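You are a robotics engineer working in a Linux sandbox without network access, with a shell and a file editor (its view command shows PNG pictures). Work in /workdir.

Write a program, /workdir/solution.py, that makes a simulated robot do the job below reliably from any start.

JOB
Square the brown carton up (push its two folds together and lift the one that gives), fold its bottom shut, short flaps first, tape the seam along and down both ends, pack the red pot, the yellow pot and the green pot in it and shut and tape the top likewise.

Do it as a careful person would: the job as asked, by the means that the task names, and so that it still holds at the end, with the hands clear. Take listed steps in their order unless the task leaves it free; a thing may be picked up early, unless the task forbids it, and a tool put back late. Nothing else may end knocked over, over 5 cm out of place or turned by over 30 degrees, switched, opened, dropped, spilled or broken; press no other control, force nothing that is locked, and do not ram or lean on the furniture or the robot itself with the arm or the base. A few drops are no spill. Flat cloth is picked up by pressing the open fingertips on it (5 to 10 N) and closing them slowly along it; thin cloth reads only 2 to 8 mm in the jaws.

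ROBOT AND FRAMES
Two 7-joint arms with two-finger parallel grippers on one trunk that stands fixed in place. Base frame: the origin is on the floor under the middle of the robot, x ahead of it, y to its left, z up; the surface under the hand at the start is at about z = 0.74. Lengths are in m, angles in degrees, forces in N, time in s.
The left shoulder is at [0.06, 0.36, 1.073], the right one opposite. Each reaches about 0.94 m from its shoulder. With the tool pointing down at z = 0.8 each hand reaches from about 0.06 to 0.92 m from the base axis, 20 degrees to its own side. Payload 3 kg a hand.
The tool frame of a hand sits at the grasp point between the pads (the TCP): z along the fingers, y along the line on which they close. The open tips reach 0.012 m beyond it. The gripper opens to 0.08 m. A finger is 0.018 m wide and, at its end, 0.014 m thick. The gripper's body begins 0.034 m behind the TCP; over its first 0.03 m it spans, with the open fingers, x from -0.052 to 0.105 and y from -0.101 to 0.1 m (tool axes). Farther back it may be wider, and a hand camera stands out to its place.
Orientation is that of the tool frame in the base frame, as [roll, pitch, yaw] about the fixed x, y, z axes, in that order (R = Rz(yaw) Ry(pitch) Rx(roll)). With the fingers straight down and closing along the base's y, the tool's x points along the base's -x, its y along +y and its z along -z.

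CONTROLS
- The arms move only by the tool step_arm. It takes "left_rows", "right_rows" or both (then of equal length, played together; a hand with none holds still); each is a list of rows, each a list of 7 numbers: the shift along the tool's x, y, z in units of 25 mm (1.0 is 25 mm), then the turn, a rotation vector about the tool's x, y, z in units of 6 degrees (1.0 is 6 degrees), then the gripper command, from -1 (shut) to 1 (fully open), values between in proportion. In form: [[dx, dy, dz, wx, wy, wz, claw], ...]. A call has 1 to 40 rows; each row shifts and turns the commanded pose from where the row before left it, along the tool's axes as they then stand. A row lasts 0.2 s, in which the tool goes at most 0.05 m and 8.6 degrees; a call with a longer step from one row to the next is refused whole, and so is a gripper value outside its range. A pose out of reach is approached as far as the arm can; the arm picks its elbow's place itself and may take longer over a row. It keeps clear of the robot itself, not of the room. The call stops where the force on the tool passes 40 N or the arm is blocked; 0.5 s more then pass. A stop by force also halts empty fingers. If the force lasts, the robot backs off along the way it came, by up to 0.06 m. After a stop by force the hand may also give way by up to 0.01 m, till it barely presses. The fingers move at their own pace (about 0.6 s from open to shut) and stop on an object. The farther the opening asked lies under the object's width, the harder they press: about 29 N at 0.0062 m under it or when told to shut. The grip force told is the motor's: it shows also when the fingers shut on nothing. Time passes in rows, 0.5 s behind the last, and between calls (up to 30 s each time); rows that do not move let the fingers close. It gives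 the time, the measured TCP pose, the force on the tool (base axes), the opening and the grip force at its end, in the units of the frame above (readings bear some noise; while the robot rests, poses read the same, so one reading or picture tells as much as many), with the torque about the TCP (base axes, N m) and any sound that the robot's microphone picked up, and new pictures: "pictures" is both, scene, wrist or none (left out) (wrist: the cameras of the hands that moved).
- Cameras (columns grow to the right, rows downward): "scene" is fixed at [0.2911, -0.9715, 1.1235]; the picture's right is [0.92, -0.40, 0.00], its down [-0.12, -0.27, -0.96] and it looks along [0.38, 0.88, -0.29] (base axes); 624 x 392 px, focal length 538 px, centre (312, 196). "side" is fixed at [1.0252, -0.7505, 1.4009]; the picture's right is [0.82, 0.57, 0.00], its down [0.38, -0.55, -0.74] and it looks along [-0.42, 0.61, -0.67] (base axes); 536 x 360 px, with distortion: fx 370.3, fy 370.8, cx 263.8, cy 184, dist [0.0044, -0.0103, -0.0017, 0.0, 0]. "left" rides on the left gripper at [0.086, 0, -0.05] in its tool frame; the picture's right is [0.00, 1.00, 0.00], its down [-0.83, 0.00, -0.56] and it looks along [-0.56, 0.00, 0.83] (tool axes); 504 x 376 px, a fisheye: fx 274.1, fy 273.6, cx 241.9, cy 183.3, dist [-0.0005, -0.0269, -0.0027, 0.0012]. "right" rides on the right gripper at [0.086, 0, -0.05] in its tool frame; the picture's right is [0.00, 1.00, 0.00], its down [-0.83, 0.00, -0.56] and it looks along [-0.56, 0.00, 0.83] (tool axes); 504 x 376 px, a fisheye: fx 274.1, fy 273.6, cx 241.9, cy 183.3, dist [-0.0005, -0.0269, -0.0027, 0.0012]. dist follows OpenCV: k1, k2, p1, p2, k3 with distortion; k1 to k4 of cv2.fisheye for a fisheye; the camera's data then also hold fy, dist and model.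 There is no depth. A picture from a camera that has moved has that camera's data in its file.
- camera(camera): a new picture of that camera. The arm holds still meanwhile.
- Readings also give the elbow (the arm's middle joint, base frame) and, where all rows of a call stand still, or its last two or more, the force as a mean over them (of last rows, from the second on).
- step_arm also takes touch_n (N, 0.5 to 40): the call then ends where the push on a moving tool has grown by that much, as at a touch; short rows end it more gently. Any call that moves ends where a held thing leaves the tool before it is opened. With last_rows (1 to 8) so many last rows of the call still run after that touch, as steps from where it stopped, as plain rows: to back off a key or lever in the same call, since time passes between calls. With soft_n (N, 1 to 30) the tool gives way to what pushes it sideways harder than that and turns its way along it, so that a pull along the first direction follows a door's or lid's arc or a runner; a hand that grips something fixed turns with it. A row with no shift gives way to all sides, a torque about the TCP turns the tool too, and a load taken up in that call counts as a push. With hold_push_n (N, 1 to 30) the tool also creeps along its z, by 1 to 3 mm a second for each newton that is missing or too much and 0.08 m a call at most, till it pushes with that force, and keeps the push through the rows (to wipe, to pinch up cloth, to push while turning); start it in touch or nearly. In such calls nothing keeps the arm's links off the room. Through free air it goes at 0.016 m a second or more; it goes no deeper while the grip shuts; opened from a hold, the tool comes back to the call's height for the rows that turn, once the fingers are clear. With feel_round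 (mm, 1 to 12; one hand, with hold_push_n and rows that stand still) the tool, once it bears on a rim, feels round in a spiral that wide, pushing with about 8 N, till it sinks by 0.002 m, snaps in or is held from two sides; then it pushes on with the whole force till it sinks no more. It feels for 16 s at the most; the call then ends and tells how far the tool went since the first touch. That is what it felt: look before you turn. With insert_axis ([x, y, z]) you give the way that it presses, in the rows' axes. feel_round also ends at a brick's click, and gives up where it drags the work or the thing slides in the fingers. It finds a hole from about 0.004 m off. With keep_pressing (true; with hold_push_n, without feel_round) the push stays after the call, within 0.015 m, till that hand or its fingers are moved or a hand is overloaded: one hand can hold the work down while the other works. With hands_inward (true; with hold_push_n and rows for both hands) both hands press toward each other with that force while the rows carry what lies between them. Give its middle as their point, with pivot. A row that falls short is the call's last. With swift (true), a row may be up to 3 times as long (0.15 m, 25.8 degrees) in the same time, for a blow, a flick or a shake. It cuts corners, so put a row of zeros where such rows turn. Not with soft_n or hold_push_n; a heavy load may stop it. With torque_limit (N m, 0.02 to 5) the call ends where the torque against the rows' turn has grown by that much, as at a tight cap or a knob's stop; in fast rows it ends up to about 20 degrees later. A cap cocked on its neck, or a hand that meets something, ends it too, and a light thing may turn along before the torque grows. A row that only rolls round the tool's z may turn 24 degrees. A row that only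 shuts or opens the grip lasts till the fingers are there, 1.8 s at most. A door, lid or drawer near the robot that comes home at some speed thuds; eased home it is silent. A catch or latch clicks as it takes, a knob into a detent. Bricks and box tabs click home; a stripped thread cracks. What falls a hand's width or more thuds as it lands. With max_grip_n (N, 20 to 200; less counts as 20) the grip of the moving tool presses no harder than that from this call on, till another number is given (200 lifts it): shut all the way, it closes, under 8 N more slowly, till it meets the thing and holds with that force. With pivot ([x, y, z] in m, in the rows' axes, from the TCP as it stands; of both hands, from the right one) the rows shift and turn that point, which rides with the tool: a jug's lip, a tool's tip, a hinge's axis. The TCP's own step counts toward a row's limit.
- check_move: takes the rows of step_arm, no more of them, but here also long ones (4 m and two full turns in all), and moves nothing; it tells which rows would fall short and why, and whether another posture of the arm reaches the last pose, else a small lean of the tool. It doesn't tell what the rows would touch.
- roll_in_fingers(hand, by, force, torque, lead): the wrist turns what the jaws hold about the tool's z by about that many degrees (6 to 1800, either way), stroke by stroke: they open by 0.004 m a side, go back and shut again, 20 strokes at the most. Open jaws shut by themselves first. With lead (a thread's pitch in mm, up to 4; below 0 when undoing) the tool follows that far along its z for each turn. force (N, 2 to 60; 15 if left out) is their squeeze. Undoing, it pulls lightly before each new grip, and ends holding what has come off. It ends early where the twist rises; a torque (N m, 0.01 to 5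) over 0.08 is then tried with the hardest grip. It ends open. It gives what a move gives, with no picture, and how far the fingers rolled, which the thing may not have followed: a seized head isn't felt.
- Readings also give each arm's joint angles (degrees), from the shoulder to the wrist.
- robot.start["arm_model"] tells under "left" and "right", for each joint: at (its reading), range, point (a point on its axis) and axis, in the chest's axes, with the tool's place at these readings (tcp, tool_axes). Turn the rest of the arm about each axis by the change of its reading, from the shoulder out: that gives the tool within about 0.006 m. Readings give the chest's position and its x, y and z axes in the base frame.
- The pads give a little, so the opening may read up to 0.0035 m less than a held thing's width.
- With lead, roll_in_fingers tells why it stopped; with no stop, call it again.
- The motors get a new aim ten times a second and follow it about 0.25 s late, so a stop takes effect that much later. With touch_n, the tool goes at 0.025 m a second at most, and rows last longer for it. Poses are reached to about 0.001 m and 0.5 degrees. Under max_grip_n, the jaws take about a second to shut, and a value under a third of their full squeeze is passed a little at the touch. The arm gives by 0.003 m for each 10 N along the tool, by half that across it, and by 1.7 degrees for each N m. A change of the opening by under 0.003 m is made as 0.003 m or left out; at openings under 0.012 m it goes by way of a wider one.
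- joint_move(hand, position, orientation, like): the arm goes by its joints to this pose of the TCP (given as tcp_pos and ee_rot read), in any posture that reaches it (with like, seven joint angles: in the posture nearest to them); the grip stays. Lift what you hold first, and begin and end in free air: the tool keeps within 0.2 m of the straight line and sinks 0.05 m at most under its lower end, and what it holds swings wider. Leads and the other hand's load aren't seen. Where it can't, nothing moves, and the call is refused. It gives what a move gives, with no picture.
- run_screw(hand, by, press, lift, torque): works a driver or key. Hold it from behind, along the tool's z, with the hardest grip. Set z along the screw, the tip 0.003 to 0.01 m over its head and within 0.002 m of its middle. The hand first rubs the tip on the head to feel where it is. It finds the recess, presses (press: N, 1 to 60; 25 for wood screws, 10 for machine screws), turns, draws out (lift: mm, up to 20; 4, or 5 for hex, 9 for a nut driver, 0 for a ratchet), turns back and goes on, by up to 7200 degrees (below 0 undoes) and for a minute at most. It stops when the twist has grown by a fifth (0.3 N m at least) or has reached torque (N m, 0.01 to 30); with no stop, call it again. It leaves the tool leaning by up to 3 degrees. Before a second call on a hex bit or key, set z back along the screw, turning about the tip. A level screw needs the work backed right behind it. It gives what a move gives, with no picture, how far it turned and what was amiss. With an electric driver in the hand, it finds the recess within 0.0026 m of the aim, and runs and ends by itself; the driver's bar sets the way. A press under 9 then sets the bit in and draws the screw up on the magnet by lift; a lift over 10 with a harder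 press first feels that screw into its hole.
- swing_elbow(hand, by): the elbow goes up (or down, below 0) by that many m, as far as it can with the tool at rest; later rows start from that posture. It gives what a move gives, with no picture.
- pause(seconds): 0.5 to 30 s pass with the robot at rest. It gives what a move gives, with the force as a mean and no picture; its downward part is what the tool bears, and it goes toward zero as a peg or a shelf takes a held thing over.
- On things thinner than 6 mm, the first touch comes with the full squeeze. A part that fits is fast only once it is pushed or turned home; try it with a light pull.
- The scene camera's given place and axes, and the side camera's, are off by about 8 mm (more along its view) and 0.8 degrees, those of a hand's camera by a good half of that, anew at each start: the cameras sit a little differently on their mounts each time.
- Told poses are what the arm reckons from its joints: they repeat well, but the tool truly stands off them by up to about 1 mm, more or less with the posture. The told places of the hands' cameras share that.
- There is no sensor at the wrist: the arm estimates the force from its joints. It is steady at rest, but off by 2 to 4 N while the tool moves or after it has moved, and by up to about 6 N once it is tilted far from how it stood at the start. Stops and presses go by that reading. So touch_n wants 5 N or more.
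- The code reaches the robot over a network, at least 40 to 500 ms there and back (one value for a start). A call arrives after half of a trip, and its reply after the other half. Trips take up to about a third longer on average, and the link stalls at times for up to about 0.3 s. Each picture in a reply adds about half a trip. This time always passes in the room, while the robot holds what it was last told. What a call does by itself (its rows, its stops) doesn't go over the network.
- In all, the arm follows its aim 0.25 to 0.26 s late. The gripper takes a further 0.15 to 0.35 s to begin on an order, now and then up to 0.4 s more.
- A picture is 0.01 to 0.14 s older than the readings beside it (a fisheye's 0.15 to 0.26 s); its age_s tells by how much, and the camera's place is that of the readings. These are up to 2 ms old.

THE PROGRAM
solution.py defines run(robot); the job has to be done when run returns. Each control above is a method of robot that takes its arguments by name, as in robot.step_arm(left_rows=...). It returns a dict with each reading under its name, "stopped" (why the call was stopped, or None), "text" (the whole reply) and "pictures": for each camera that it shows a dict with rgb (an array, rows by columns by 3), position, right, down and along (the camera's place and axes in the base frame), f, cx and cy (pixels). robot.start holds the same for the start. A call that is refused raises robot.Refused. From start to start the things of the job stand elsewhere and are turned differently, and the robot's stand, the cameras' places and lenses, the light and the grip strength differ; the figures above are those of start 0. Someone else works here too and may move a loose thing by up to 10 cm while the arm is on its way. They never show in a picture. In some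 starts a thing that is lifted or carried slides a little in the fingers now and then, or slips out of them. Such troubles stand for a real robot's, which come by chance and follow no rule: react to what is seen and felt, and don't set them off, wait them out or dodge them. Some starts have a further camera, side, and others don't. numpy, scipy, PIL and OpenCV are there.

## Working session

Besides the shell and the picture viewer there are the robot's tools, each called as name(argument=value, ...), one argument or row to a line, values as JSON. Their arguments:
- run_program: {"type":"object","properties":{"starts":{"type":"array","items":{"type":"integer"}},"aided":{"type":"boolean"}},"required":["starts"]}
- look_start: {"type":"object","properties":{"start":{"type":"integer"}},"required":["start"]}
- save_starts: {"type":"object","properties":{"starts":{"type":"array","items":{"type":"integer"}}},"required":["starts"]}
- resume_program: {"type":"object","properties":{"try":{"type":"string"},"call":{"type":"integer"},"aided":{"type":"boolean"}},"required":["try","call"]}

Start 0 reads:
clock: 0.0
left_tcp_pos: [0.5735, 0.1107, 1.005]
left_ee_rot: [-180.0, 0.0, -180.0]
left_wrist_force: [0.0, 0.0, 0.0]
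left_wrist_torque: [0.0, 0.0, 0.0]
left_opening: 0.0799
left_finger_force: 0.1
left_joint angles: [20.4, 8.0, 5.7, 118.6, -1.0, 53.5, 26.6]
left_elbow: [0.1739, 0.3092, 1.3747]
right_tcp_pos: [0.458, -0.3966, 0.9768]
right_ee_rot: [-180.0, 0.0, 180.0]
right_wrist_force: [0.0, 0.0, 0.0]
right_wrist_torque: [0.0, 0.0, 0.0]
right_opening: 0.0799
right_finger_force: 0.0
right_joint angles: [-6.1, -17.6, 0.8, 152.9, 0.4, 44.6, -5.5]
right_elbow: [0.044, -0.3568, 1.3989]
chest position: [-0.0, 0.0002, 1.0731]
chest axes: [[1.0, 0.0, 0.0], [0.0, 1.0, 0.0], [0.0, 0.0, 1.0]]
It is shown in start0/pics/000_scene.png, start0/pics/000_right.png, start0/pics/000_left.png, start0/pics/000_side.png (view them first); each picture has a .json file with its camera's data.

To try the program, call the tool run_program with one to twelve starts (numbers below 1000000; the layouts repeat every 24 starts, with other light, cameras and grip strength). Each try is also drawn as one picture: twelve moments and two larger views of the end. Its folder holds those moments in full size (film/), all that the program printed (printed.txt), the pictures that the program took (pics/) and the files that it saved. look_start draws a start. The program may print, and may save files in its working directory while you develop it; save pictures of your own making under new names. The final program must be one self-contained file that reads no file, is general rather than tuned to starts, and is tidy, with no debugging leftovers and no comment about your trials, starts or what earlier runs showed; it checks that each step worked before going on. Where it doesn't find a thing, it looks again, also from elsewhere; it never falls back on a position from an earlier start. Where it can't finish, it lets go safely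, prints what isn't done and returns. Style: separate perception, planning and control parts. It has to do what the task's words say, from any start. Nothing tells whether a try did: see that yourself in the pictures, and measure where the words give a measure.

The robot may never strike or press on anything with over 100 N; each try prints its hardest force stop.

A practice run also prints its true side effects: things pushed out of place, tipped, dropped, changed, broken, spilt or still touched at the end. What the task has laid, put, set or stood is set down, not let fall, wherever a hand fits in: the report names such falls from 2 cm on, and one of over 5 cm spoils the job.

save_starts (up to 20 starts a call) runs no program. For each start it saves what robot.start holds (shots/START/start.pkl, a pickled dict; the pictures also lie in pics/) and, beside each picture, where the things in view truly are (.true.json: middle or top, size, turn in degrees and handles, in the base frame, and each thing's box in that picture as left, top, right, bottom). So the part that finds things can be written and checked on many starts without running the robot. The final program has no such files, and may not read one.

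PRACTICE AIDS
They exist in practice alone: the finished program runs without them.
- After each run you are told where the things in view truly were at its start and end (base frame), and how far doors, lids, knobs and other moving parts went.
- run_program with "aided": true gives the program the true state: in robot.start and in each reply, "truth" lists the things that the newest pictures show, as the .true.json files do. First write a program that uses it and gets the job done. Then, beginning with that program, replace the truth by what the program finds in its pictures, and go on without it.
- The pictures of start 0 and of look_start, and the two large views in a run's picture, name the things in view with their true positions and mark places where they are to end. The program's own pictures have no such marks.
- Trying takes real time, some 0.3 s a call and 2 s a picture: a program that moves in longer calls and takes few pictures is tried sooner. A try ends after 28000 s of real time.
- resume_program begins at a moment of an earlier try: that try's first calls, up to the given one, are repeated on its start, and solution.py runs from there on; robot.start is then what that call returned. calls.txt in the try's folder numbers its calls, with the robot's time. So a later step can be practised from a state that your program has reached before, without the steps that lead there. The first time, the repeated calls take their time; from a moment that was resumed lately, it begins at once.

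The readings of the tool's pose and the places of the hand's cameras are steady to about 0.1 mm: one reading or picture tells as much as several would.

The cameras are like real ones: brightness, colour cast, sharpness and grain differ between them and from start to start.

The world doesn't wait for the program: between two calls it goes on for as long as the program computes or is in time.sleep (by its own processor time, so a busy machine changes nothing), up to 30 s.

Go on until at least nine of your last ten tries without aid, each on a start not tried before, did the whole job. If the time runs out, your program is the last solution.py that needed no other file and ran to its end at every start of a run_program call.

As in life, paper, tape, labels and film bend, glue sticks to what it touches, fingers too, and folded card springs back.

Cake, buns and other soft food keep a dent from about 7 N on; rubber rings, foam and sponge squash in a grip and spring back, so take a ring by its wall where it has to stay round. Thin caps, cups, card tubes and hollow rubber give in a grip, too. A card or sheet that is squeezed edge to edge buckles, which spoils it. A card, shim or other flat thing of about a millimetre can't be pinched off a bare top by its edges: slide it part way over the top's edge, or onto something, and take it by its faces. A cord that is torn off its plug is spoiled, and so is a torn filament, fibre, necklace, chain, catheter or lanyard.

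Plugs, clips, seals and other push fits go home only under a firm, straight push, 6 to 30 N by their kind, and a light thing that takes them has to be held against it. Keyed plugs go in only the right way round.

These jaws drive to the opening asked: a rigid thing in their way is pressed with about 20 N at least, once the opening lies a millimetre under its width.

```bash
cd /workdir; ls -laR . | head -50; nproc; free -g; python3 --version; python3 -c "import numpy, scipy, cv2, PIL; print(numpy.__version__, scipy.__version__, cv2.__version__, PIL.__version__)"
```

```text
.:
total 16
drwxr-xr-x  4 agent agent 4096 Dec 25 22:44 .
drwxr-xr-x 22 root  root  4096 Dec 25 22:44 ..
drwxr-xr-x  2 agent agent 4096 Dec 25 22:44 pics
drwxr-xr-x  3 agent agent 4096 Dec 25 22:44 start0

./pics:
total 8
drwxr-xr-x 2 agent agent 4096 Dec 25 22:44 .
drwxr-xr-x 4 agent agent 4096 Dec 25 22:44 ..

./start0:
total 12
drwxr-xr-x 3 agent agent 4096 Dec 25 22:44 .
drwxr-xr-x 4 agent agent 4096 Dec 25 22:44 ..
drwxr-xr-x 2 agent agent 4096 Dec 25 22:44 pics

./start0/pics:
total 1188
drwxr-xr-x 2 agent agent   4096 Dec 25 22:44 .
drwxr-xr-x 3 agent agent   4096 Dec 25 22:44 ..
-rw-r--r-- 1 agent agent    272 Jan  1  1970 000_left.json
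-rw-r--r-- 1 agent agent 262709 Jan  1  1970 000_left.png
-rw-r--r-- 1 agent agent    275 Jan  1  1970 000_right.json
-rw-r--r-- 1 agent agent 277878 Jan  1  1970 000_right.png
-rw-r--r-- 1 agent agent    199 Jan  1  1970 000_scene.json
-rw-r--r-- 1 agent agent 358457 Jan  1  1970 000_scene.png
-rw-r--r-- 1 agent agent    274 Jan  1  1970 000_side.json
-rw-r--r-- 1 agent agent 285211 Jan  1  1970 000_side.png
2
               total        used        free      shared  buff/cache   available
Mem:               3           0           3           0           0           3
Swap:              0           0           0
Python 3.13.15
2.3.5 1.16.1 4.12.0 12.3.0
```

View /workdir/start0/pics/000_scene.png

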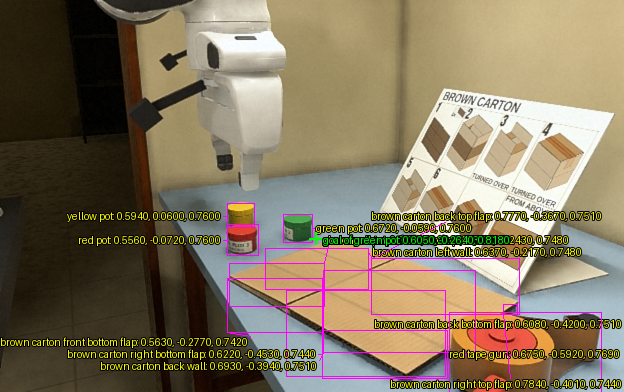

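View /workdir/start0/pics/000_right.png

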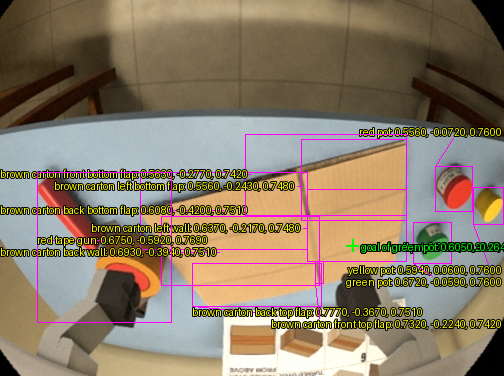

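View /workdir/start0/pics/000_left.png

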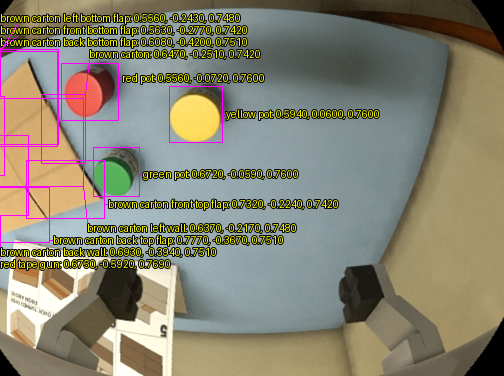

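View /workdir/start0/pics/000_side.png

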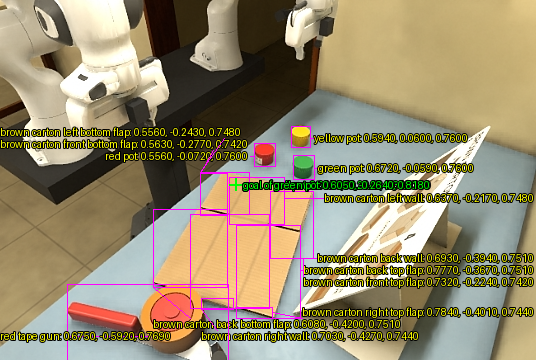

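save_starts(
  starts=[0,1,2,3,4,5,6,7,8,9,10,11],
)

```text
shots/0: start.pkl, pics/000_scene.true.json, pics/000_right.true.json, pics/000_left.true.json, pics/000_side.true.json
shots/1: start.pkl, pics/000_scene.true.json, pics/000_right.true.json, pics/000_left.true.json, pics/000_side.true.json
shots/2: start.pkl, pics/000_scene.true.json, pics/000_right.true.json, pics/000_left.true.json, pics/000_side.true.json
shots/3: start.pkl, pics/000_scene.true.json, pics/000_right.true.json, pics/000_left.true.json, pics/000_side.true.json
shots/4: start.pkl, pics/000_scene.true.json, pics/000_right.true.json, pics/000_left.true.json, pics/000_side.true.json
shots/5: start.pkl, pics/000_scene.true.json, pics/000_right.true.json, pics/000_left.true.json, pics/000_side.true.json
shots/6: start.pkl, pics/000_scene.true.json, pics/000_right.true.json, pics/000_left.true.json, pics/000_side.true.json
shots/7: start.pkl, pics/000_scene.true.json, pics/000_right.true.json, pics/000_left.true.json, pics/000_side.true.json
shots/8: start.pkl, pics/000_scene.true.json, pics/000_right.true.json, pics/000_left.true.json, pics/000_side.true.json
shots/9: start.pkl, pics/000_scene.true.json, pics/000_right.true.json, pics/000_left.true.json, pics/000_side.true.json
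shots/10: start.pkl, pics/000_scene.true.json, pics/000_right.true.json, pics/000_left.true.json, pics/000_side.true.json
shots/11: start.pkl, pics/000_scene.true.json, pics/000_right.true.json, pics/000_left.true.json, pics/000_side.true.json
```

```bash
cd /workdir; for f in start0/pics/*.json; do echo $f; cat $f; echo; done; ls -R shots | head -40
```

```text
start0/pics/000_left.json
{"position": [0.4875, 0.1108, 1.057], "right": [0.0017, 1.0, 0.0001], "down": [0.8268, -0.0015, 0.5624], "along": [0.5624, -0.0008, -0.8268], "f": 274.1, "cx": 241.9, "cy": 183.3, "fy": 273.6, "dist": [-0.0005, -0.0269, -0.0027, 0.0012], "model": "fisheye", "age_s": 0.23}
start0/pics/000_right.json
{"position": [0.3719, -0.3968, 1.0275], "right": [0.0015, 1.0, 0.0003], "down": [0.8264, -0.0014, 0.5631], "along": [0.5631, -0.0006, -0.8264], "f": 274.1, "cx": 241.9, "cy": 183.3, "fy": 273.6, "dist": [-0.0005, -0.0269, -0.0027, 0.0012], "model": "fisheye", "age_s": 0.204}
start0/pics/000_scene.json
{"position": [0.2911, -0.9715, 1.1235], "right": [0.9175, -0.3976, 0.0], "down": [-0.1158, -0.2671, -0.9567], "along": [0.3804, 0.8778, -0.2911], "f": 538.5, "cx": 312.0, "cy": 196.0, "age_s": 0.109}
start0/pics/000_side.json
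{"position": [1.0252, -0.7505, 1.4009], "right": [0.8198, 0.5727, 0.0], "down": [0.3844, -0.5503, -0.7412], "along": [-0.4245, 0.6076, -0.6713], "f": 370.3, "cx": 263.8, "cy": 184.0, "fy": 370.8, "dist": [0.0044, -0.0103, -0.0017, 0.0, 0], "model": "radial", "age_s": 0.106}
shots:
0
1
10
11
2
3
4
5
6
7
8
9

shots/0:
pics
start.pkl

shots/0/pics:
000_left.json
000_left.png
000_left.true.json
000_right.json
000_right.png
000_right.true.json
000_scene.json
000_scene.png
000_scene.true.json
000_side.json
000_side.png
000_side.true.json

shots/1:
pics
start.pkl

shots/1/pics:
000_left.json
000_left.png
000_left.true.json
```

```bash
cd /workdir; cat shots/0/pics/000_scene.true.json; echo; echo; cat shots/0/pics/000_right.true.json; echo; python3 -c "
import pickle
s=pickle.load(open('shots/0/start.pkl','rb'))
for k,v in s.items():
    if k=='pictures':
        for c,p in v.items(): print(c,{a:(b if a!='rgb' else b.shape) for a,b in p.items()})
    else: print(k,':',v)
"
```

```text
{"time_s": 0.0, "things": [{"name": "brown carton", "centre": [0.647, -0.251, 0.742], "size": [0.22, 0.101, 0.004], "yaw": -72.0, "tilt": 0, "foot_top_z": [0.74, 0.743]}, {"name": "red pot", "centre": [0.556, -0.072, 0.76], "size": [0.055, 0.055, 0.04], "yaw": -54.0, "tilt": 0, "foot_top_z": [0.74, 0.78], "box": [227, 224, 258, 255]}, {"name": "brown carton inside", "top": [0.605, -0.264, 0.818], "size": [0.208, 0.138], "yaw": -72.0}, {"name": "yellow pot", "centre": [0.594, 0.06, 0.76], "size": [0.055, 0.055, 0.04], "yaw": -157.0, "tilt": 0, "foot_top_z": [0.74, 0.78], "box": [227, 203, 254, 227]}, {"name": "green pot", "centre": [0.672, -0.059, 0.76], "size": [0.055, 0.055, 0.04], "yaw": -122.0, "tilt": 0, "foot_top_z": [0.74, 0.78], "box": [283, 214, 312, 242]}, {"name": "brown carton back bottom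 flap", "centre": [0.608, -0.42, 0.751], "handles": [[0.59, -0.463, 0.751]], "moves": "turns", "axis": [0.3, -0.95, 0.0], "pivot": [0.644, -0.409, 0.751], "now": 0.0, "shut_open": [90.0, 0.0], "box": [286, 290, 445, 376]}, {"name": "brown carton front bottom flap", "centre": [0.563, -0.277, 0.742], "handles": [[0.524, -0.252, 0.742]], "moves": "turns", "axis": [-0.3, 0.95, 0.0], "pivot": [0.599, -0.266, 0.742], "now": 0.0, "shut_open": [90.0, 0.0], "box": [227, 278, 322, 332]}, {"name": "brown carton right bottom flap", "centre": [0.622, -0.453, 0.744], "handles": [[0.587, -0.439, 0.744]], "moves": "turns", "axis": [-0.3, 0.95, -0.03], "pivot": [0.659, -0.441, 0.744], "now": -0.0, "shut_open": [90.0, 0.0], "box": [322, 330, 447, 378]}, {"name": "brown carton left bottom flap", "centre": [0.556, -0.243, 0.748], "handles": [[0.535, -0.275, 0.749]], "moves": "turns", "axis": [0.3, -0.95, 0.03], "pivot": [0.592, -0.231, 0.748], "now": 0.0, "shut_open": [90.0, 0.0], "box": [229, 263, 324, 306]}, {"name": "brown carton back wall", "centre": [0.693, -0.394, 0.751], "moves": "turns", "axis": [-0.95, -0.3, 0.0], "pivot": [0.726, -0.498, 0.749], "now": 178.0, "shut_open": [90.0, 0.0], "box": [323, 270, 475, 352]}, {"name": "brown carton right wall", "centre": [0.703, -0.427, 0.744], "moves": "turns", "axis": [-0.95, -0.3, 0.0], "pivot": [0.681, -0.356, 0.743], "now": 2.0, "shut_open": [90.0, 0.0]}, {"name": "brown carton left wall", "centre": [0.637, -0.217, 0.748], "moves": "turns", "axis": [-0.95, -0.3, 0.0], "pivot": [0.66, -0.289, 0.749], "now": 2.0, "shut_open": [90.0, 0.0], "box": [265, 248, 368, 289]}, {"name": "red tape gun", "centre": [0.675, -0.592, 0.769], "size": [0.307, 0.125, 0.058], "yaw": 22.0, "tilt": 0, "foot_top_z": [0.74, 0.798], "handles": [[0.595, -0.644, 0.769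]], "box": [449, 312, 601, 392]}, {"name": "brown carton back top flap", "centre": [0.777, -0.367, 0.751], "handles": [[0.806, -0.358, 0.751]], "moves": "turns", "axis": [-0.3, 0.95, 0.0], "pivot": [0.741, -0.378, 0.751], "now": 0.0, "shut_open": [90.0, 0.0], "box": [371, 258, 519, 314]}, {"name": "brown carton front top flap", "centre": [0.732, -0.224, 0.742], "handles": [[0.761, -0.215, 0.742]], "moves": "turns", "axis": [0.3, -0.95, 0.0], "pivot": [0.696, -0.235, 0.742], "now": 0.0, "shut_open": [90.0, 0.0]}, {"name": "brown carton right top flap", "centre": [0.784, -0.401, 0.744], "handles": [[0.813, -0.392, 0.744]], "moves": "turns", "axis": [0.3, -0.95, 0.03], "pivot": [0.748, -0.413, 0.744], "now": -0.0, "shut_open": [90.0, 0.0], "box": [503, 304, 517, 314]}]}

{"time_s": 0.0, "things": [{"name": "brown carton", "centre": [0.647, -0.251, 0.742], "size": [0.22, 0.101, 0.004], "yaw": -72.0, "tilt": 0, "foot_top_z": [0.74, 0.743]}, {"name": "red pot", "centre": [0.556, -0.072, 0.76], "size": [0.055, 0.055, 0.04], "yaw": -54.0, "tilt": 0, "foot_top_z": [0.74, 0.78], "box": [435, 166, 472, 211]}, {"name": "brown carton inside", "top": [0.605, -0.264, 0.818], "size": [0.208, 0.138], "yaw": -72.0}, {"name": "yellow pot", "centre": [0.594, 0.06, 0.76], "size": [0.055, 0.055, 0.04], "yaw": -157.0, "tilt": 0, "foot_top_z": [0.74, 0.78], "box": [473, 187, 503, 224]}, {"name": "green pot", "centre": [0.672, -0.059, 0.76], "size": [0.055, 0.055, 0.04], "yaw": -122.0, "tilt": 0, "foot_top_z": [0.74, 0.78], "box": [413, 222, 451, 263]}, {"name": "brown carton back bottom flap", "centre": [0.608, -0.42, 0.751], "handles": [[0.59, -0.463, 0.751]], "moves": "turns", "axis": [0.3, -0.95, 0.0], "pivot": [0.644, -0.409, 0.751], "now": 0.0, "shut_open": [90.0, 0.0], "box": [140, 172, 307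, 249]}, {"name": "brown carton front bottom flap", "centre": [0.563, -0.277, 0.742], "handles": [[0.524, -0.252, 0.742]], "moves": "turns", "axis": [-0.3, 0.95, 0.0], "pivot": [0.599, -0.266, 0.742], "now": 0.0, "shut_open": [90.0, 0.0], "box": [245, 134, 406, 215]}, {"name": "brown carton right bottom flap", "centre": [0.622, -0.453, 0.744], "handles": [[0.587, -0.439, 0.744]], "moves": "turns", "axis": [-0.3, 0.95, -0.03], "pivot": [0.659, -0.441, 0.744], "now": -0.0, "shut_open": [90.0, 0.0]}, {"name": "brown carton left bottom flap", "centre": [0.556, -0.243, 0.748], "handles": [[0.535, -0.275, 0.749]], "moves": "turns", "axis": [0.3, -0.95, 0.03], "pivot": [0.592, -0.231, 0.748], "now": 0.0, "shut_open": [90.0, 0.0], "box": [301, 139, 406, 220]}, {"name": "brown carton back wall", "centre": [0.693, -0.394, 0.751], "moves": "turns", "axis": [-0.95, -0.3, 0.0], "pivot": [0.726, -0.498, 0.749], "now": 178.0, "shut_open": [90.0, 0.0], "box": [161, 216, 319, 285]}, {"name": "brown carton right wall", "centre": [0.703, -0.427, 0.744], "moves": "turns", "axis": [-0.95, -0.3, 0.0], "pivot": [0.681, -0.356, 0.743], "now": 2.0, "shut_open": [90.0, 0.0]}, {"name": "brown carton left wall", "centre": [0.637, -0.217, 0.748], "moves": "turns", "axis": [-0.95, -0.3, 0.0], "pivot": [0.66, -0.289, 0.749], "now": 2.0, "shut_open": [90.0, 0.0], "box": [307, 189, 406, 261]}, {"name": "red tape gun", "centre": [0.675, -0.592, 0.769], "size": [0.307, 0.125, 0.058], "yaw": 22.0, "tilt": 0, "foot_top_z": [0.74, 0.798], "handles": [[0.595, -0.644, 0.769]], "box": [37, 172, 171, 322]}, {"name": "brown carton back top flap", "centre": [0.777, -0.367, 0.751], "handles": [[0.806, -0.358, 0.751]], "moves": "turns", "axis": [-0.3, 0.95, 0.0], "pivot": [0.741, -0.378, 0.751], "now": 0.0, "shut_open":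 [90.0, 0.0], "box": [192, 263, 321, 306]}, {"name": "brown carton front top flap", "centre": [0.732, -0.224, 0.742], "handles": [[0.761, -0.215, 0.742]], "moves": "turns", "axis": [0.3, -0.95, 0.0], "pivot": [0.696, -0.235, 0.742], "now": 0.0, "shut_open": [90.0, 0.0], "box": [315, 261, 323, 283]}, {"name": "brown carton right top flap", "centre": [0.784, -0.401, 0.744], "handles": [[0.813, -0.392, 0.744]], "moves": "turns", "axis": [0.3, -0.95, 0.03], "pivot": [0.748, -0.413, 0.744], "now": -0.0, "shut_open": [90.0, 0.0]}]}
stopped : None
text : clock: 0.0
left_tcp_pos: [0.5735, 0.1107, 1.005]
left_ee_rot: [-180.0, 0.0, -180.0]
left_wrist_force: [0.0, 0.0, 0.0]
left_wrist_torque: [0.0, 0.0, 0.0]
left_opening: 0.0799
left_finger_force: 0.1
left_joint angles: [20.4, 8.0, 5.7, 118.6, -1.0, 53.5, 26.6]
left_elbow: [0.1739, 0.3092, 1.3747]
right_tcp_pos: [0.458, -0.3966, 0.9768]
right_ee_rot: [-180.0, 0.0, 180.0]
right_wrist_force: [0.0, 0.0, 0.0]
right_wrist_torque: [0.0, 0.0, 0.0]
right_opening: 0.0799
right_finger_force: 0.0
right_joint angles: [-6.1, -17.6, 0.8, 152.9, 0.4, 44.6, -5.5]
right_elbow: [0.044, -0.3568, 1.3989]
chest position: [-0.0, 0.0002, 1.0731]
chest axes: [[1.0, 0.0, 0.0], [0.0, 1.0, 0.0], [0.0, 0.0, 1.0]]
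clock : 0.0
left_tcp_pos : [0.5735, 0.1107, 1.005]
left_ee_rot : [-180.0, 0.0, -180.0]
left_wrist_force : [0.0, 0.0, 0.0]
left_wrist_torque : [0.0, 0.0, 0.0]
left_opening : 0.0799
left_finger_force : 0.1
left_joint angles : [20.4, 8.0, 5.7, 118.6, -1.0, 53.5, 26.6]
left_elbow : [0.1739, 0.3092, 1.3747]
right_tcp_pos : [0.458, -0.3966, 0.9768]
right_ee_rot : [-180.0, 0.0, 180.0]
right_wrist_force : [0.0, 0.0, 0.0]
right_wrist_torque : [0.0, 0.0, 0.0]
right_opening : 0.0799
right_finger_force : 0.0
right_joint angles : [-6.1, -17.6, 0.8, 152.9, 0.4, 44.6, -5.5]
right_elbow : [0.044, -0.3568, 1.3989]
chest position : [-0.0, 0.0002, 1.0731]
chest axes : [[1.0, 0.0, 0.0], [0.0, 1.0, 0.0], [0.0, 0.0, 1.0]]
scene {'position': array([ 0.2911, -0.9715,  1.1235]), 'right': array([ 0.9175, -0.3976,  0.    ]), 'down': array([-0.1158, -0.2671, -0.9567]), 'along': array([ 0.3804,  0.8778, -0.2911]), 'f': 538.5, 'cx': 312.0, 'cy': 196.0, 'age_s': 0.109, 'rgb': (392, 624, 3)}
right {'position': array([ 0.3719, -0.3968,  1.0275]), 'right': array([1.5e-03, 1.0e+00, 3.0e-04]), 'down': array([ 0.8264, -0.0014,  0.5631]), 'along': array([ 5.631e-01, -6.000e-04, -8.264e-01]), 'f': 274.1, 'cx': 241.9, 'cy': 183.3, 'fy': 273.6, 'dist': array([-0.0005, -0.0269, -0.0027,  0.0012]), 'model': 'fisheye', 'age_s': 0.204, 'rgb': (376, 504, 3)}
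left {'position': array([0.4875, 0.1108, 1.057 ]), 'right': array([1.7e-03, 1.0e+00, 1.0e-04]), 'down': array([ 0.8268, -0.0015,  0.5624]), 'along': array([ 5.624e-01, -8.000e-04, -8.268e-01]), 'f': 274.1, 'cx': 241.9, 'cy': 183.3, 'fy': 273.6, 'dist': array([-0.0005, -0.0269, -0.0027,  0.0012]), 'model': 'fisheye', 'age_s': 0.23, 'rgb': (376, 504, 3)}
side {'position': array([ 1.0252, -0.7505,  1.4009]), 'right': array([0.8198, 0.5727, 0.    ]), 'down': array([ 0.3844, -0.5503, -0.7412]), 'along': array([-0.4245,  0.6076, -0.6713]), 'f': 370.3, 'cx': 263.8, 'cy': 184.0, 'fy': 370.8, 'dist': array([ 0.0044, -0.0103, -0.0017,  0.    ,  0.    ]), 'model': 'radial', 'age_s': 0.106, 'rgb': (360, 536, 3)}
arm_model : {'left': {'at': [20.38, 7.97, 5.68, 118.64, -0.98, 53.47, 26.56], 'range': [[-164.0, 164.0], [-99.0, 99.0], [-164.0, 164.0], [6.0, 174.0], [-164.0, 164.0], [-33.0, 179.0], [-209.0, 119.0]], 'point': [[0.06, 0.36, 0.0], [0.06, 0.36, 0.0], [0.1011, 0.3447, 0.313], [0.1744, 0.3088, 0.3016], [0.4948, 0.15, 0.1391], [0.4948, 0.15, 0.1391], [0.5734, 0.1106, 0.032]], 'axis': [[0.0, 0.0, -1.0], [0.3482, 0.9374, 0.0], [-0.1299, 0.0483, -0.9903], [0.4384, 0.8987, -0.0137], [-0.7182, 0.3595, 0.5957], [0.4476, 0.8942, 0.0], [0.0005, -0.0002, 1.0]], 'slides': [False, False, False, False, False, False, False], 'tcp': [0.5734, 0.1106, -0.068], 'tool_axes': [[-1.0, 0.0006, 0.0005], [0.0006, 1.0, 0.0002], [-0.0005, 0.0002, -1.0]]}, 'right': {'at': [-6.07, -17.56, 0.83, 152.92, 0.36, 44.63, -5.52], 'range': [[-164.0, 164.0], [-99.0, 99.0], [-164.0, 164.0], [6.0, 174.0], [-164.0, 164.0], [-33.0, 179.0], [-209.0, 119.0]], 'point': [[0.06, -0.36, 0.0], [0.06, -0.36, 0.0], [-0.0348, -0.3499, 0.3013], [0.0435, -0.357, 0.3262], [0.3706, -0.3882, 0.1109], [0.3706, -0.3882, 0.1109], [0.4582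, -0.3967, 0.0039]], 'axis': [[0.0, 0.0, 1.0], [0.1057, 0.9944, 0.0], [-0.3, 0.0319, 0.9534], [0.0919, 0.9958, -0.0044], [0.6994, -0.0677, -0.7115], [0.0964, 0.9953, 0.0], [0.0003, 0.0, -1.0]], 'slides': [False, False, False, False, False, False, False], 'tcp': [0.4582, -0.3967, -0.0961], 'tool_axes': [[-1.0, 0.0002, -0.0003], [0.0002, 1.0, 0.0], [0.0003, 0.0, -1.0]]}}
```

save_starts(
  starts=[12,13,14,15,16,17,18,19,20,21,22,23],
)

```text
shots/12: start.pkl, pics/000_scene.true.json, pics/000_right.true.json, pics/000_left.true.json, pics/000_side.true.json
shots/13: start.pkl, pics/000_scene.true.json, pics/000_right.true.json, pics/000_left.true.json, pics/000_side.true.json
shots/14: start.pkl, pics/000_scene.true.json, pics/000_right.true.json, pics/000_left.true.json, pics/000_side.true.json
shots/15: start.pkl, pics/000_scene.true.json, pics/000_right.true.json, pics/000_left.true.json, pics/000_side.true.json
shots/16: start.pkl, pics/000_scene.true.json, pics/000_right.true.json, pics/000_left.true.json, pics/000_side.true.json
shots/17: start.pkl, pics/000_scene.true.json, pics/000_right.true.json, pics/000_left.true.json, pics/000_side.true.json
shots/18: start.pkl, pics/000_scene.true.json, pics/000_right.true.json, pics/000_left.true.json, pics/000_side.true.json
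shots/19: start.pkl, pics/000_scene.true.json, pics/000_right.true.json, pics/000_left.true.json, pics/000_side.true.json
shots/20: start.pkl, pics/000_scene.true.json, pics/000_right.true.json, pics/000_left.true.json, pics/000_side.true.json
shots/21: start.pkl, pics/000_scene.true.json, pics/000_right.true.json, pics/000_left.true.json, pics/000_side.true.json
shots/22: start.pkl, pics/000_scene.true.json, pics/000_right.true.json, pics/000_left.true.json, pics/000_side.true.json
shots/23: start.pkl, pics/000_scene.true.json, pics/000_right.true.json, pics/000_left.true.json, pics/000_side.true.json
```

```bash
cd /workdir; mkdir -p tools v; cat > tools/summ.py <<'E'
import json,glob,pickle,numpy as np
for s in range(24):
    th={}
    for f in glob.glob(f'shots/{s}/pics/*.true.json'):
        for t in json.load(open(f))['things']: th[t['name']]=t
    st=pickle.load(open(f'shots/{s}/start.pkl','rb'))
    print('==',s, list(st['pictures']), 'L',st['left_tcp_pos'],st['left_ee_rot'],'R',st['right_tcp_pos'],st['right_ee_rot'], 'chest',st['chest position'], st['chest axes'][0])
    for n,t in th.items():
        if 'flap' in n or 'wall' in n: continue
        print('   ',n,t.get('centre',t.get('top')),t['size'],t['yaw'],t.get('foot_top_z'),t.get('handles',''))
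E
python3 tools/summ.py
python3 - <<'E'
from PIL import Image
for cam in ['scene','right','left']:
    for k in range(2):
        ims=[Image.open(f'/workdir/shots/{s}/pics/000_{cam}.png') for s in range(12*k,12*k+12)]
        w,h=ims[0].size
        M=Image.new('RGB',(w*3,h*4))
        for i,im in enumerate(ims): M.paste(im.resize((w,h)),((i%3)*w,(i//3)*h))
        M.save(f'/workdir/v/all_{cam}_{k}.png')
E
```

```text
== 0 ['scene', 'right', 'left', 'side'] L [0.5735, 0.1107, 1.005] [-180.0, 0.0, -180.0] R [0.458, -0.3966, 0.9768] [-180.0, 0.0, 180.0] chest [-0.0, 0.0002, 1.0731] [1.0, 0.0, 0.0]
    brown carton [0.647, -0.251, 0.742] [0.22, 0.101, 0.004] -72.0 [0.74, 0.743] 
    red pot [0.556, -0.072, 0.76] [0.055, 0.055, 0.04] -54.0 [0.74, 0.78] 
    brown carton inside [0.605, -0.264, 0.818] [0.208, 0.138] -72.0 None 
    yellow pot [0.594, 0.06, 0.76] [0.055, 0.055, 0.04] -157.0 [0.74, 0.78] 
    green pot [0.672, -0.059, 0.76] [0.055, 0.055, 0.04] -122.0 [0.74, 0.78] 
    red tape gun [0.675, -0.592, 0.769] [0.307, 0.125, 0.058] 22.0 [0.74, 0.798] [[0.595, -0.644, 0.769]]
== 1 ['scene', 'right', 'left', 'side'] L [0.6255, 0.2018, 1.053] [-180.0, 0.0, 180.0] R [0.4943, -0.2866, 1.0042] [180.0, 0.0, 180.0] chest [-0.0001, -0.0001, 1.0731] [1.0, -0.0002, 0.0]
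    brown carton [0.736, -0.131, 0.742] [0.22, 0.101, 0.004] -88.0 [0.74, 0.743] 
    red pot [0.787, 0.044, 0.76] [0.055, 0.055, 0.04] 31.0 [0.74, 0.78] 
    brown carton inside [0.692, -0.132, 0.818] [0.208, 0.138] -88.0 None 
    yellow pot [0.673, 0.036, 0.76] [0.055, 0.055, 0.04] -179.0 [0.74, 0.78] 
    green pot [0.786, 0.161, 0.76] [0.055, 0.055, 0.04] 45.0 [0.74, 0.78] 
    red tape gun [0.785, -0.493, 0.769] [0.307, 0.125, 0.058] -10.0 [0.74, 0.798] [[0.69, -0.494, 0.769]]
== 2 ['scene', 'right', 'left', 'side'] L [0.5762, 0.2936, 1.0686] [-180.0, 0.0, -180.0] R [0.5726, -0.2808, 1.0753] [-180.0, 0.0, -180.0] chest [-0.0, -0.0, 1.073] [1.0, 0.0, 0.0]
    brown carton [0.704, -0.125, 0.742] [0.22, 0.101, 0.004] -111.0 [0.74, 0.743] 
    red pot [0.609, 0.155, 0.76] [0.055, 0.055, 0.04] -20.0 [0.74, 0.78] 
    brown carton inside [0.662, -0.109, 0.818] [0.208, 0.138] -111.0 None 
    yellow pot [0.739, 0.076, 0.76] [0.055, 0.055, 0.04] 156.0 [0.74, 0.78] 
    green pot [0.849, 0.164, 0.76] [0.055, 0.055, 0.04] 80.0 [0.74, 0.78] 
== 3 ['scene', 'right', 'left', 'side'] L [0.4884, 0.165, 0.9926] [180.0, 0.0, 180.0] R [0.5968, -0.223, 1.0274] [-180.0, 0.0, -180.0] chest [0.0, -0.0001, 1.0729] [1.0, 0.0, 0.0]
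    brown carton [0.595, -0.156, 0.742] [0.22, 0.101, 0.004] -111.0 [0.74, 0.743] 
    red pot [0.57, 0.049, 0.76] [0.055, 0.055, 0.04] -54.0 [0.74, 0.78] 
    brown carton inside [0.553, -0.14, 0.818] [0.208, 0.138] -111.0 None 
    yellow pot [0.621, 0.172, 0.76] [0.055, 0.055, 0.04] -141.0 [0.74, 0.78] 
    green pot [0.475, 0.218, 0.76] [0.055, 0.055, 0.04] -13.0 [0.74, 0.78] 
== 4 ['scene', 'right', 'left', 'side'] L [0.5903, 0.2359, 0.9939] [180.0, 0.0, 180.0] R [0.5928, -0.2948, 1.0796] [180.0, 0.0, -180.0] chest [-0.0001, -0.0, 1.0731] [1.0, -0.0002, 0.0]
    brown carton [0.696, -0.239, 0.742] [0.22, 0.101, 0.004] -86.0 [0.74, 0.743] 
    red pot [0.655, -0.051, 0.76] [0.055, 0.055, 0.04] 163.0 [0.74, 0.78] 
    brown carton inside [0.652, -0.242, 0.818] [0.208, 0.138] -86.0 None 
    yellow pot [0.653, 0.148, 0.76] [0.055, 0.055, 0.04] -127.0 [0.74, 0.78] 
    green pot [0.753, 0.142, 0.76] [0.055, 0.055, 0.04] -152.0 [0.74, 0.78] 
== 5 ['scene', 'right', 'left', 'side'] L [0.559, 0.1355, 0.9967] [-180.0, 0.1, -179.9] R [0.5498, -0.3128, 0.999] [180.0, 0.0, -179.9] chest [-0.0001, 0.0, 1.073] [1.0, 0.0, 0.0]
    brown carton [0.694, -0.186, 0.742] [0.22, 0.101, 0.004] -78.0 [0.74, 0.743] 
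    red pot [0.627, -0.023, 0.76] [0.055, 0.055, 0.04] 4.0 [0.74, 0.78] 
    brown carton inside [0.65, -0.195, 0.818] [0.208, 0.138] -78.0 None 
    yellow pot [0.669, 0.147, 0.76] [0.055, 0.055, 0.04] 179.0 [0.74, 0.78] 
    green pot [0.793, 0.038, 0.76] [0.055, 0.055, 0.04] -145.0 [0.74, 0.78] 
    red tape gun [0.781, -0.596, 0.769] [0.307, 0.125, 0.058] -6.0 [0.74, 0.798] [[0.687, -0.604, 0.769]]
== 6 ['scene', 'right', 'left', 'side'] L [0.5237, 0.2111, 1.0489] [180.0, 0.0, -180.0] R [0.6293, -0.2681, 1.0433] [-180.0, 0.1, -180.0] chest [0.0001, -0.0002, 1.0729] [1.0, 0.0, 0.0]
    brown carton [0.62, -0.145, 0.742] [0.22, 0.101, 0.004] -90.0 [0.74, 0.743] 
    red pot [0.74, 0.18, 0.76] [0.055, 0.055, 0.04] 10.0 [0.74, 0.78] 
    brown carton inside [0.575, -0.145, 0.818] [0.208, 0.138] -90.0 None 
    yellow pot [0.798, 0.011, 0.76] [0.055, 0.055, 0.04] -132.0 [0.74, 0.78] 
    green pot [0.5, 0.101, 0.76] [0.055, 0.055, 0.04] 128.0 [0.74, 0.78] 
== 7 ['scene', 'right', 'left', 'side'] L [0.6047, 0.2783, 0.9883] [-180.0, 0.0, -180.0] R [0.6003, -0.3455, 1.007] [-180.0, 0.0, 179.9] chest [0.0001, -0.0002, 1.0729] [1.0, -0.0002, 0.0]
    brown carton [0.72, -0.145, 0.742] [0.22, 0.101, 0.004] -90.0 [0.74, 0.743] 
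    red pot [0.743, 0.135, 0.76] [0.055, 0.055, 0.04] -24.0 [0.74, 0.78] 
    brown carton inside [0.675, -0.145, 0.818] [0.208, 0.138] -90.0 None 
    yellow pot [0.77, 0.009, 0.76] [0.055, 0.055, 0.04] -3.0 [0.74, 0.78] 
    green pot [0.639, 0.145, 0.76] [0.055, 0.055, 0.04] -177.0 [0.74, 0.78] 
    red tape gun [0.739, -0.556, 0.769] [0.307, 0.125, 0.058] 10.0 [0.74, 0.798] [[0.65, -0.589, 0.769]]
== 8 ['scene', 'right', 'left', 'side'] L [0.4811, 0.2492, 1.0487] [180.0, 0.0, 180.0] R [0.664, -0.1674, 1.0606] [180.0, 0.0, -180.0] chest [0.0001, 0.0, 1.0729] [1.0, 0.0, 0.0]
    brown carton [0.72, -0.045, 0.742] [0.22, 0.101, 0.004] -90.0 [0.74, 0.743] 
    red pot [0.827, 0.257, 0.76] [0.055, 0.055, 0.04] 93.0 [0.74, 0.78] 
    brown carton inside [0.675, -0.045, 0.818] [0.208, 0.138] -90.0 None 
    yellow pot [0.707, 0.276, 0.76] [0.055, 0.055, 0.04] -41.0 [0.74, 0.78] 
    green pot [0.844, 0.131, 0.76] [0.055, 0.055, 0.04] 162.0 [0.74, 0.78] 
    red tape gun [0.739, -0.456, 0.769] [0.307, 0.125, 0.058] 10.0 [0.74, 0.798] [[0.65, -0.489, 0.769]]
== 9 ['scene', 'right', 'left', 'side'] L [0.5494, 0.2282, 1.0435] [-180.0, 0.0, 180.0] R [0.5112, -0.3156, 1.004] [179.9, 0.0, 179.8] chest [0.0001, -0.0, 1.073] [1.0, 0.0, 0.0]
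    brown carton [0.682, -0.174, 0.742] [0.22, 0.101, 0.004] -109.0 [0.74, 0.743] 
    red pot [0.842, 0.047, 0.76] [0.055, 0.055, 0.04] -14.0 [0.74, 0.78] 
    brown carton inside [0.64, -0.159, 0.818] [0.208, 0.138] -109.0 None 
    yellow pot [0.655, 0.185, 0.76] [0.055, 0.055, 0.04] -139.0 [0.74, 0.78] 
    green pot [0.82, -0.036, 0.76] [0.055, 0.055, 0.04] -100.0 [0.74, 0.78] 
    red tape gun [0.689, -0.606, 0.769] [0.307, 0.125, 0.058] 10.0 [0.74, 0.798] [[0.6, -0.639, 0.769]]
== 10 ['scene', 'right', 'left', 'side'] L [0.6322, 0.1903, 0.9852] [180.0, 0.0, -180.0] R [0.5596, -0.3562, 0.9852] [180.0, -0.1, 179.9] chest [0.0, -0.0001, 1.073] [1.0, -0.0002, 0.0]
    brown carton [0.665, -0.204, 0.742] [0.22, 0.101, 0.004] -112.0 [0.74, 0.743] 
    red pot [0.725, 0.012, 0.76] [0.055, 0.055, 0.04] 104.0 [0.74, 0.78] 
    brown carton inside [0.623, -0.187, 0.818] [0.208, 0.138] -112.0 None 
    yellow pot [0.682, 0.204, 0.76] [0.055, 0.055, 0.04] -68.0 [0.74, 0.78] 
    green pot [0.811, 0.093, 0.76] [0.055, 0.055, 0.04] -1.0 [0.74, 0.78] 
    red tape gun [0.703, -0.572, 0.769] [0.307, 0.125, 0.058] 3.0 [0.74, 0.798] [[0.61, -0.594, 0.769]]
    leaflet [0.953, -0.248, 0.873] [0.42, 0.193, 0.265] -76.0 [0.74, 1.005] 
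== 11 ['scene', 'right', 'left', 'side'] L [0.5631, 0.2446, 0.9954] [-180.0, 0.0, -180.0] R [0.6307, -0.2313, 1.0587] [-180.0, 0.0, 179.9] chest [-0.0, 0.0001, 1.073] [1.0, -0.0002, 0.0]
    brown carton [0.591, -0.125, 0.742] [0.22, 0.101, 0.004] -93.0 [0.74, 0.743] 
    red pot [0.498, 0.083, 0.76] [0.055, 0.055, 0.04] 54.0 [0.74, 0.78] 
    brown carton inside [0.547, -0.122, 0.818] [0.208, 0.138] -93.0 None 
    yellow pot [0.605, 0.142, 0.76] [0.055, 0.055, 0.04] -122.0 [0.74, 0.78] 
    green pot [0.732, 0.064, 0.76] [0.055, 0.055, 0.04] -72.0 [0.74, 0.78] 
== 12 ['scene', 'right', 'left', 'side'] L [0.5758, 0.1801, 0.9773] [-180.0, 0.0, -180.0] R [0.6174, -0.2071, 0.9742] [-180.0, -0.1, 179.9] chest [0.0002, 0.0001, 1.073] [1.0, -0.0002, 0.0]
    brown carton [0.726, -0.133, 0.742] [0.22, 0.101, 0.004] -71.0 [0.74, 0.743] 
    red pot [0.69, 0.224, 0.76] [0.055, 0.055, 0.04] 21.0 [0.74, 0.78] 
    brown carton inside [0.684, -0.147, 0.818] [0.208, 0.138] -71.0 None 
    yellow pot [0.772, 0.14, 0.76] [0.055, 0.055, 0.04] -11.0 [0.74, 0.78] 
    green pot [0.724, 0.061, 0.76] [0.055, 0.055, 0.04] 5.0 [0.74, 0.78] 
    red tape gun [0.785, -0.494, 0.769] [0.307, 0.125, 0.058] 13.0 [0.74, 0.798] [[0.697, -0.531, 0.769]]
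== 13 ['scene', 'right', 'left', 'side'] L [0.5035, 0.1985, 0.9928] [180.0, 0.0, 179.9] R [0.5616, -0.1642, 0.9922] [179.9, 0.0, 180.0] chest [0.0001, -0.0, 1.073] [1.0, 0.0, 0.0]
    red pot [0.549, 0.048, 0.76] [0.055, 0.055, 0.04] -158.0 [0.74, 0.78] 
    brown carton inside [0.694, -0.06, 0.818] [0.208, 0.138] -115.0 None 
    yellow pot [0.747, 0.135, 0.76] [0.055, 0.055, 0.04] 179.0 [0.74, 0.78] 
    green pot [0.846, 0.142, 0.76] [0.055, 0.055, 0.04] 21.0 [0.74, 0.78] 
    red tape gun [0.693, -0.438, 0.769] [0.307, 0.125, 0.058] 8.0 [0.74, 0.798] [[0.603, -0.468, 0.769]]
== 14 ['scene', 'right', 'left', 'side'] L [0.5662, 0.2391, 1.0559] [180.0, 0.0, -180.0] R [0.5145, -0.1876, 1.0077] [180.0, 0.0, 180.0] chest [-0.0001, -0.0002, 1.073] [1.0, -0.0002, 0.0]
    brown carton [0.669, -0.077, 0.742] [0.22, 0.101, 0.004] -87.0 [0.74, 0.743] 
    red pot [0.574, 0.103, 0.76] [0.055, 0.055, 0.04] -87.0 [0.74, 0.78] 
    brown carton inside [0.625, -0.079, 0.818] [0.208, 0.138] -87.0 None 
    yellow pot [0.799, 0.314, 0.76] [0.055, 0.055, 0.04] 32.0 [0.74, 0.78] 
    green pot [0.725, 0.151, 0.76] [0.055, 0.055, 0.04] -157.0 [0.74, 0.78] 
== 15 ['scene', 'right', 'left', 'side'] L [0.587, 0.1259, 0.9928] [180.0, 0.0, -180.0] R [0.5761, -0.3235, 1.0406] [180.0, 0.0, -180.0] chest [0.0, -0.0001, 1.073] [1.0, -0.0002, 0.0]
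    brown carton [0.678, -0.224, 0.742] [0.22, 0.101, 0.004] -94.0 [0.74, 0.743] 
    red pot [0.579, 0.12, 0.76] [0.055, 0.055, 0.04] 61.0 [0.74, 0.78] 
    brown carton inside [0.634, -0.221, 0.818] [0.208, 0.138] -94.0 None 
    yellow pot [0.673, -0.028, 0.76] [0.055, 0.055, 0.04] 68.0 [0.74, 0.78] 
    green pot [0.666, 0.137, 0.76] [0.055, 0.055, 0.04] 19.0 [0.74, 0.78] 
== 16 ['scene', 'right', 'left', 'side'] L [0.6037, 0.118, 1.0758] [-180.0, 0.0, 180.0] R [0.4983, -0.4044, 1.0357] [180.0, -0.1, -180.0] chest [-0.0, 0.0, 1.073] [1.0, 0.0, 0.0]
    brown carton [0.623, -0.221, 0.742] [0.22, 0.101, 0.004] -85.0 [0.74, 0.743] 
    red pot [0.622, -0.002, 0.76] [0.055, 0.055, 0.04] 8.0 [0.74, 0.78] 
    brown carton inside [0.579, -0.225, 0.818] [0.208, 0.138] -85.0 None 
    yellow pot [0.816, -0.126, 0.76] [0.055, 0.055, 0.04] 76.0 [0.74, 0.78] 
    green pot [0.858, -0.017, 0.76] [0.055, 0.055, 0.04] -109.0 [0.74, 0.78] 
== 17 ['scene', 'right', 'left', 'side'] L [0.5726, 0.2356, 1.0625] [180.0, 0.0, 180.0] R [0.5142, -0.3021, 1.0251] [-180.0, 0.0, 180.0] chest [-0.0, 0.0, 1.0732] [1.0, 0.0, 0.0]
    brown carton [0.671, -0.167, 0.742] [0.22, 0.101, 0.004] -92.0 [0.74, 0.743] 
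    red pot [0.55, 0.119, 0.76] [0.055, 0.055, 0.04] -1.0 [0.74, 0.78] 
    brown carton inside [0.626, -0.165, 0.818] [0.208, 0.138] -92.0 None 
    yellow pot [0.502, -0.014, 0.76] [0.055, 0.055, 0.04] 105.0 [0.74, 0.78] 
    green pot [0.699, 0.071, 0.76] [0.055, 0.055, 0.04] -85.0 [0.74, 0.78] 
    red tape gun [0.668, -0.556, 0.769] [0.307, 0.125, 0.058] -3.0 [0.74, 0.798] [[0.574, -0.568, 0.769]]
== 18 ['scene', 'right', 'left', 'side'] L [0.5981, 0.1621, 1.0001] [180.0, 0.0, 180.0] R [0.5576, -0.2108, 0.9964] [-180.0, 0.0, -180.0] chest [0.0001, -0.0, 1.0731] [1.0, -0.0002, 0.0]
    brown carton [0.709, -0.12, 0.742] [0.22, 0.101, 0.004] -89.0 [0.74, 0.743] 
    red pot [0.534, -0.024, 0.76] [0.055, 0.055, 0.04] -10.0 [0.74, 0.78] 
    brown carton inside [0.665, -0.121, 0.818] [0.208, 0.138] -89.0 None 
    yellow pot [0.58, 0.102, 0.76] [0.055, 0.055, 0.04] 163.0 [0.74, 0.78] 
    green pot [0.693, 0.049, 0.76] [0.055, 0.055, 0.04] -110.0 [0.74, 0.78] 
== 19 ['scene', 'right', 'left', 'side'] L [0.6386, 0.2562, 1.0587] [-180.0, 0.0, -180.0] R [0.5845, -0.3021, 1.0364] [-180.0, 0.0, 179.9] chest [-0.0, -0.0, 1.073] [1.0, -0.0002, 0.0]
    brown carton [0.761, -0.149, 0.742] [0.22, 0.101, 0.004] -86.0 [0.74, 0.743] 
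    red pot [0.63, 0.024, 0.76] [0.055, 0.055, 0.04] 41.0 [0.74, 0.78] 
    brown carton inside [0.716, -0.152, 0.818] [0.208, 0.138] -86.0 None 
    yellow pot [0.8, 0.103, 0.76] [0.055, 0.055, 0.04] -142.0 [0.74, 0.78] 
    green pot [0.728, 0.207, 0.76] [0.055, 0.055, 0.04] -45.0 [0.74, 0.78] 
    red tape gun [0.785, -0.481, 0.769] [0.307, 0.125, 0.058] 17.0 [0.74, 0.798] [[0.701, -0.524, 0.769]]
== 20 ['scene', 'right', 'left', 'side'] L [0.5942, 0.233, 1.0151] [180.0, 0.0, -180.0] R [0.626, -0.3011, 0.9735] [-180.0, 0.0, -180.0] chest [-0.0, 0.0001, 1.0731] [1.0, -0.0002, 0.0]
    brown carton [0.575, -0.123, 0.742] [0.22, 0.101, 0.004] -95.0 [0.74, 0.743] 
    red pot [0.797, 0.059, 0.76] [0.055, 0.055, 0.04] -40.0 [0.74, 0.78] 
    brown carton inside [0.53, -0.119, 0.818] [0.208, 0.138] -95.0 None 
    yellow pot [0.685, 0.084, 0.76] [0.055, 0.055, 0.04] 62.0 [0.74, 0.78] 
    green pot [0.716, 0.255, 0.76] [0.055, 0.055, 0.04] 83.0 [0.74, 0.78] 
    red tape gun [0.692, -0.467, 0.769] [0.307, 0.125, 0.058] 13.0 [0.74, 0.798] [[0.605, -0.504, 0.769]]
    leaflet [0.998, -0.198, 0.873] [0.42, 0.193, 0.265] -83.0 [0.74, 1.005] 
== 21 ['scene', 'right', 'left', 'side'] L [0.6235, 0.2653, 1.081] [-180.0, 0.0, 180.0] R [0.5829, -0.2176, 0.9718] [180.0, -0.1, -180.0] chest [-0.0, -0.0002, 1.0729] [1.0, 0.0, 0.0]
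    brown carton [0.669, -0.215, 0.742] [0.22, 0.101, 0.004] -115.0 [0.74, 0.743] 
    red pot [0.812, 0.178, 0.76] [0.055, 0.055, 0.04] 33.0 [0.74, 0.78] 
    brown carton inside [0.629, -0.196, 0.818] [0.208, 0.138] -115.0 None 
    yellow pot [0.673, 0.201, 0.76] [0.055, 0.055, 0.04] -6.0 [0.74, 0.78] 
    green pot [0.765, 0.04, 0.76] [0.055, 0.055, 0.04] 2.0 [0.74, 0.78] 
== 22 ['scene', 'right', 'left', 'side'] L [0.5103, 0.1892, 1.0721] [180.0, -0.1, 179.9] R [0.5931, -0.2455, 1.0475] [-180.0, 0.1, -179.9] chest [0.0001, 0.0, 1.073] [1.0, -0.0002, 0.0]
    red pot [0.629, 0.099, 0.76] [0.055, 0.055, 0.04] 138.0 [0.74, 0.78] 
    brown carton inside [0.619, -0.1, 0.818] [0.208, 0.138] -107.0 None 
    yellow pot [0.727, 0.096, 0.76] [0.055, 0.055, 0.04] 30.0 [0.74, 0.78] 
    green pot [0.594, 0.21, 0.76] [0.055, 0.055, 0.04] -144.0 [0.74, 0.78] 
    red tape gun [0.694, -0.53, 0.769] [0.307, 0.125, 0.058] 6.0 [0.74, 0.798] [[0.603, -0.557, 0.769]]
== 23 ['scene', 'right', 'left', 'side'] L [0.536, 0.1975, 1.0609] [179.9, 0.0, 179.9] R [0.4988, -0.3131, 1.0208] [179.7, 0.0, 179.7] chest [0.0, -0.0002, 1.0731] [1.0, -0.0002, 0.0]
    brown carton [0.664, -0.168, 0.742] [0.22, 0.101, 0.004] -115.0 [0.74, 0.743] 
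    red pot [0.663, 0.096, 0.76] [0.055, 0.055, 0.04] 27.0 [0.74, 0.78] 
    brown carton inside [0.624, -0.15, 0.818] [0.208, 0.138] -115.0 None 
    yellow pot [0.528, 0.113, 0.76] [0.055, 0.055, 0.04] 0.0 [0.74, 0.78] 
    green pot [0.705, 0.008, 0.76] [0.055, 0.055, 0.04] -13.0 [0.74, 0.78] 
```

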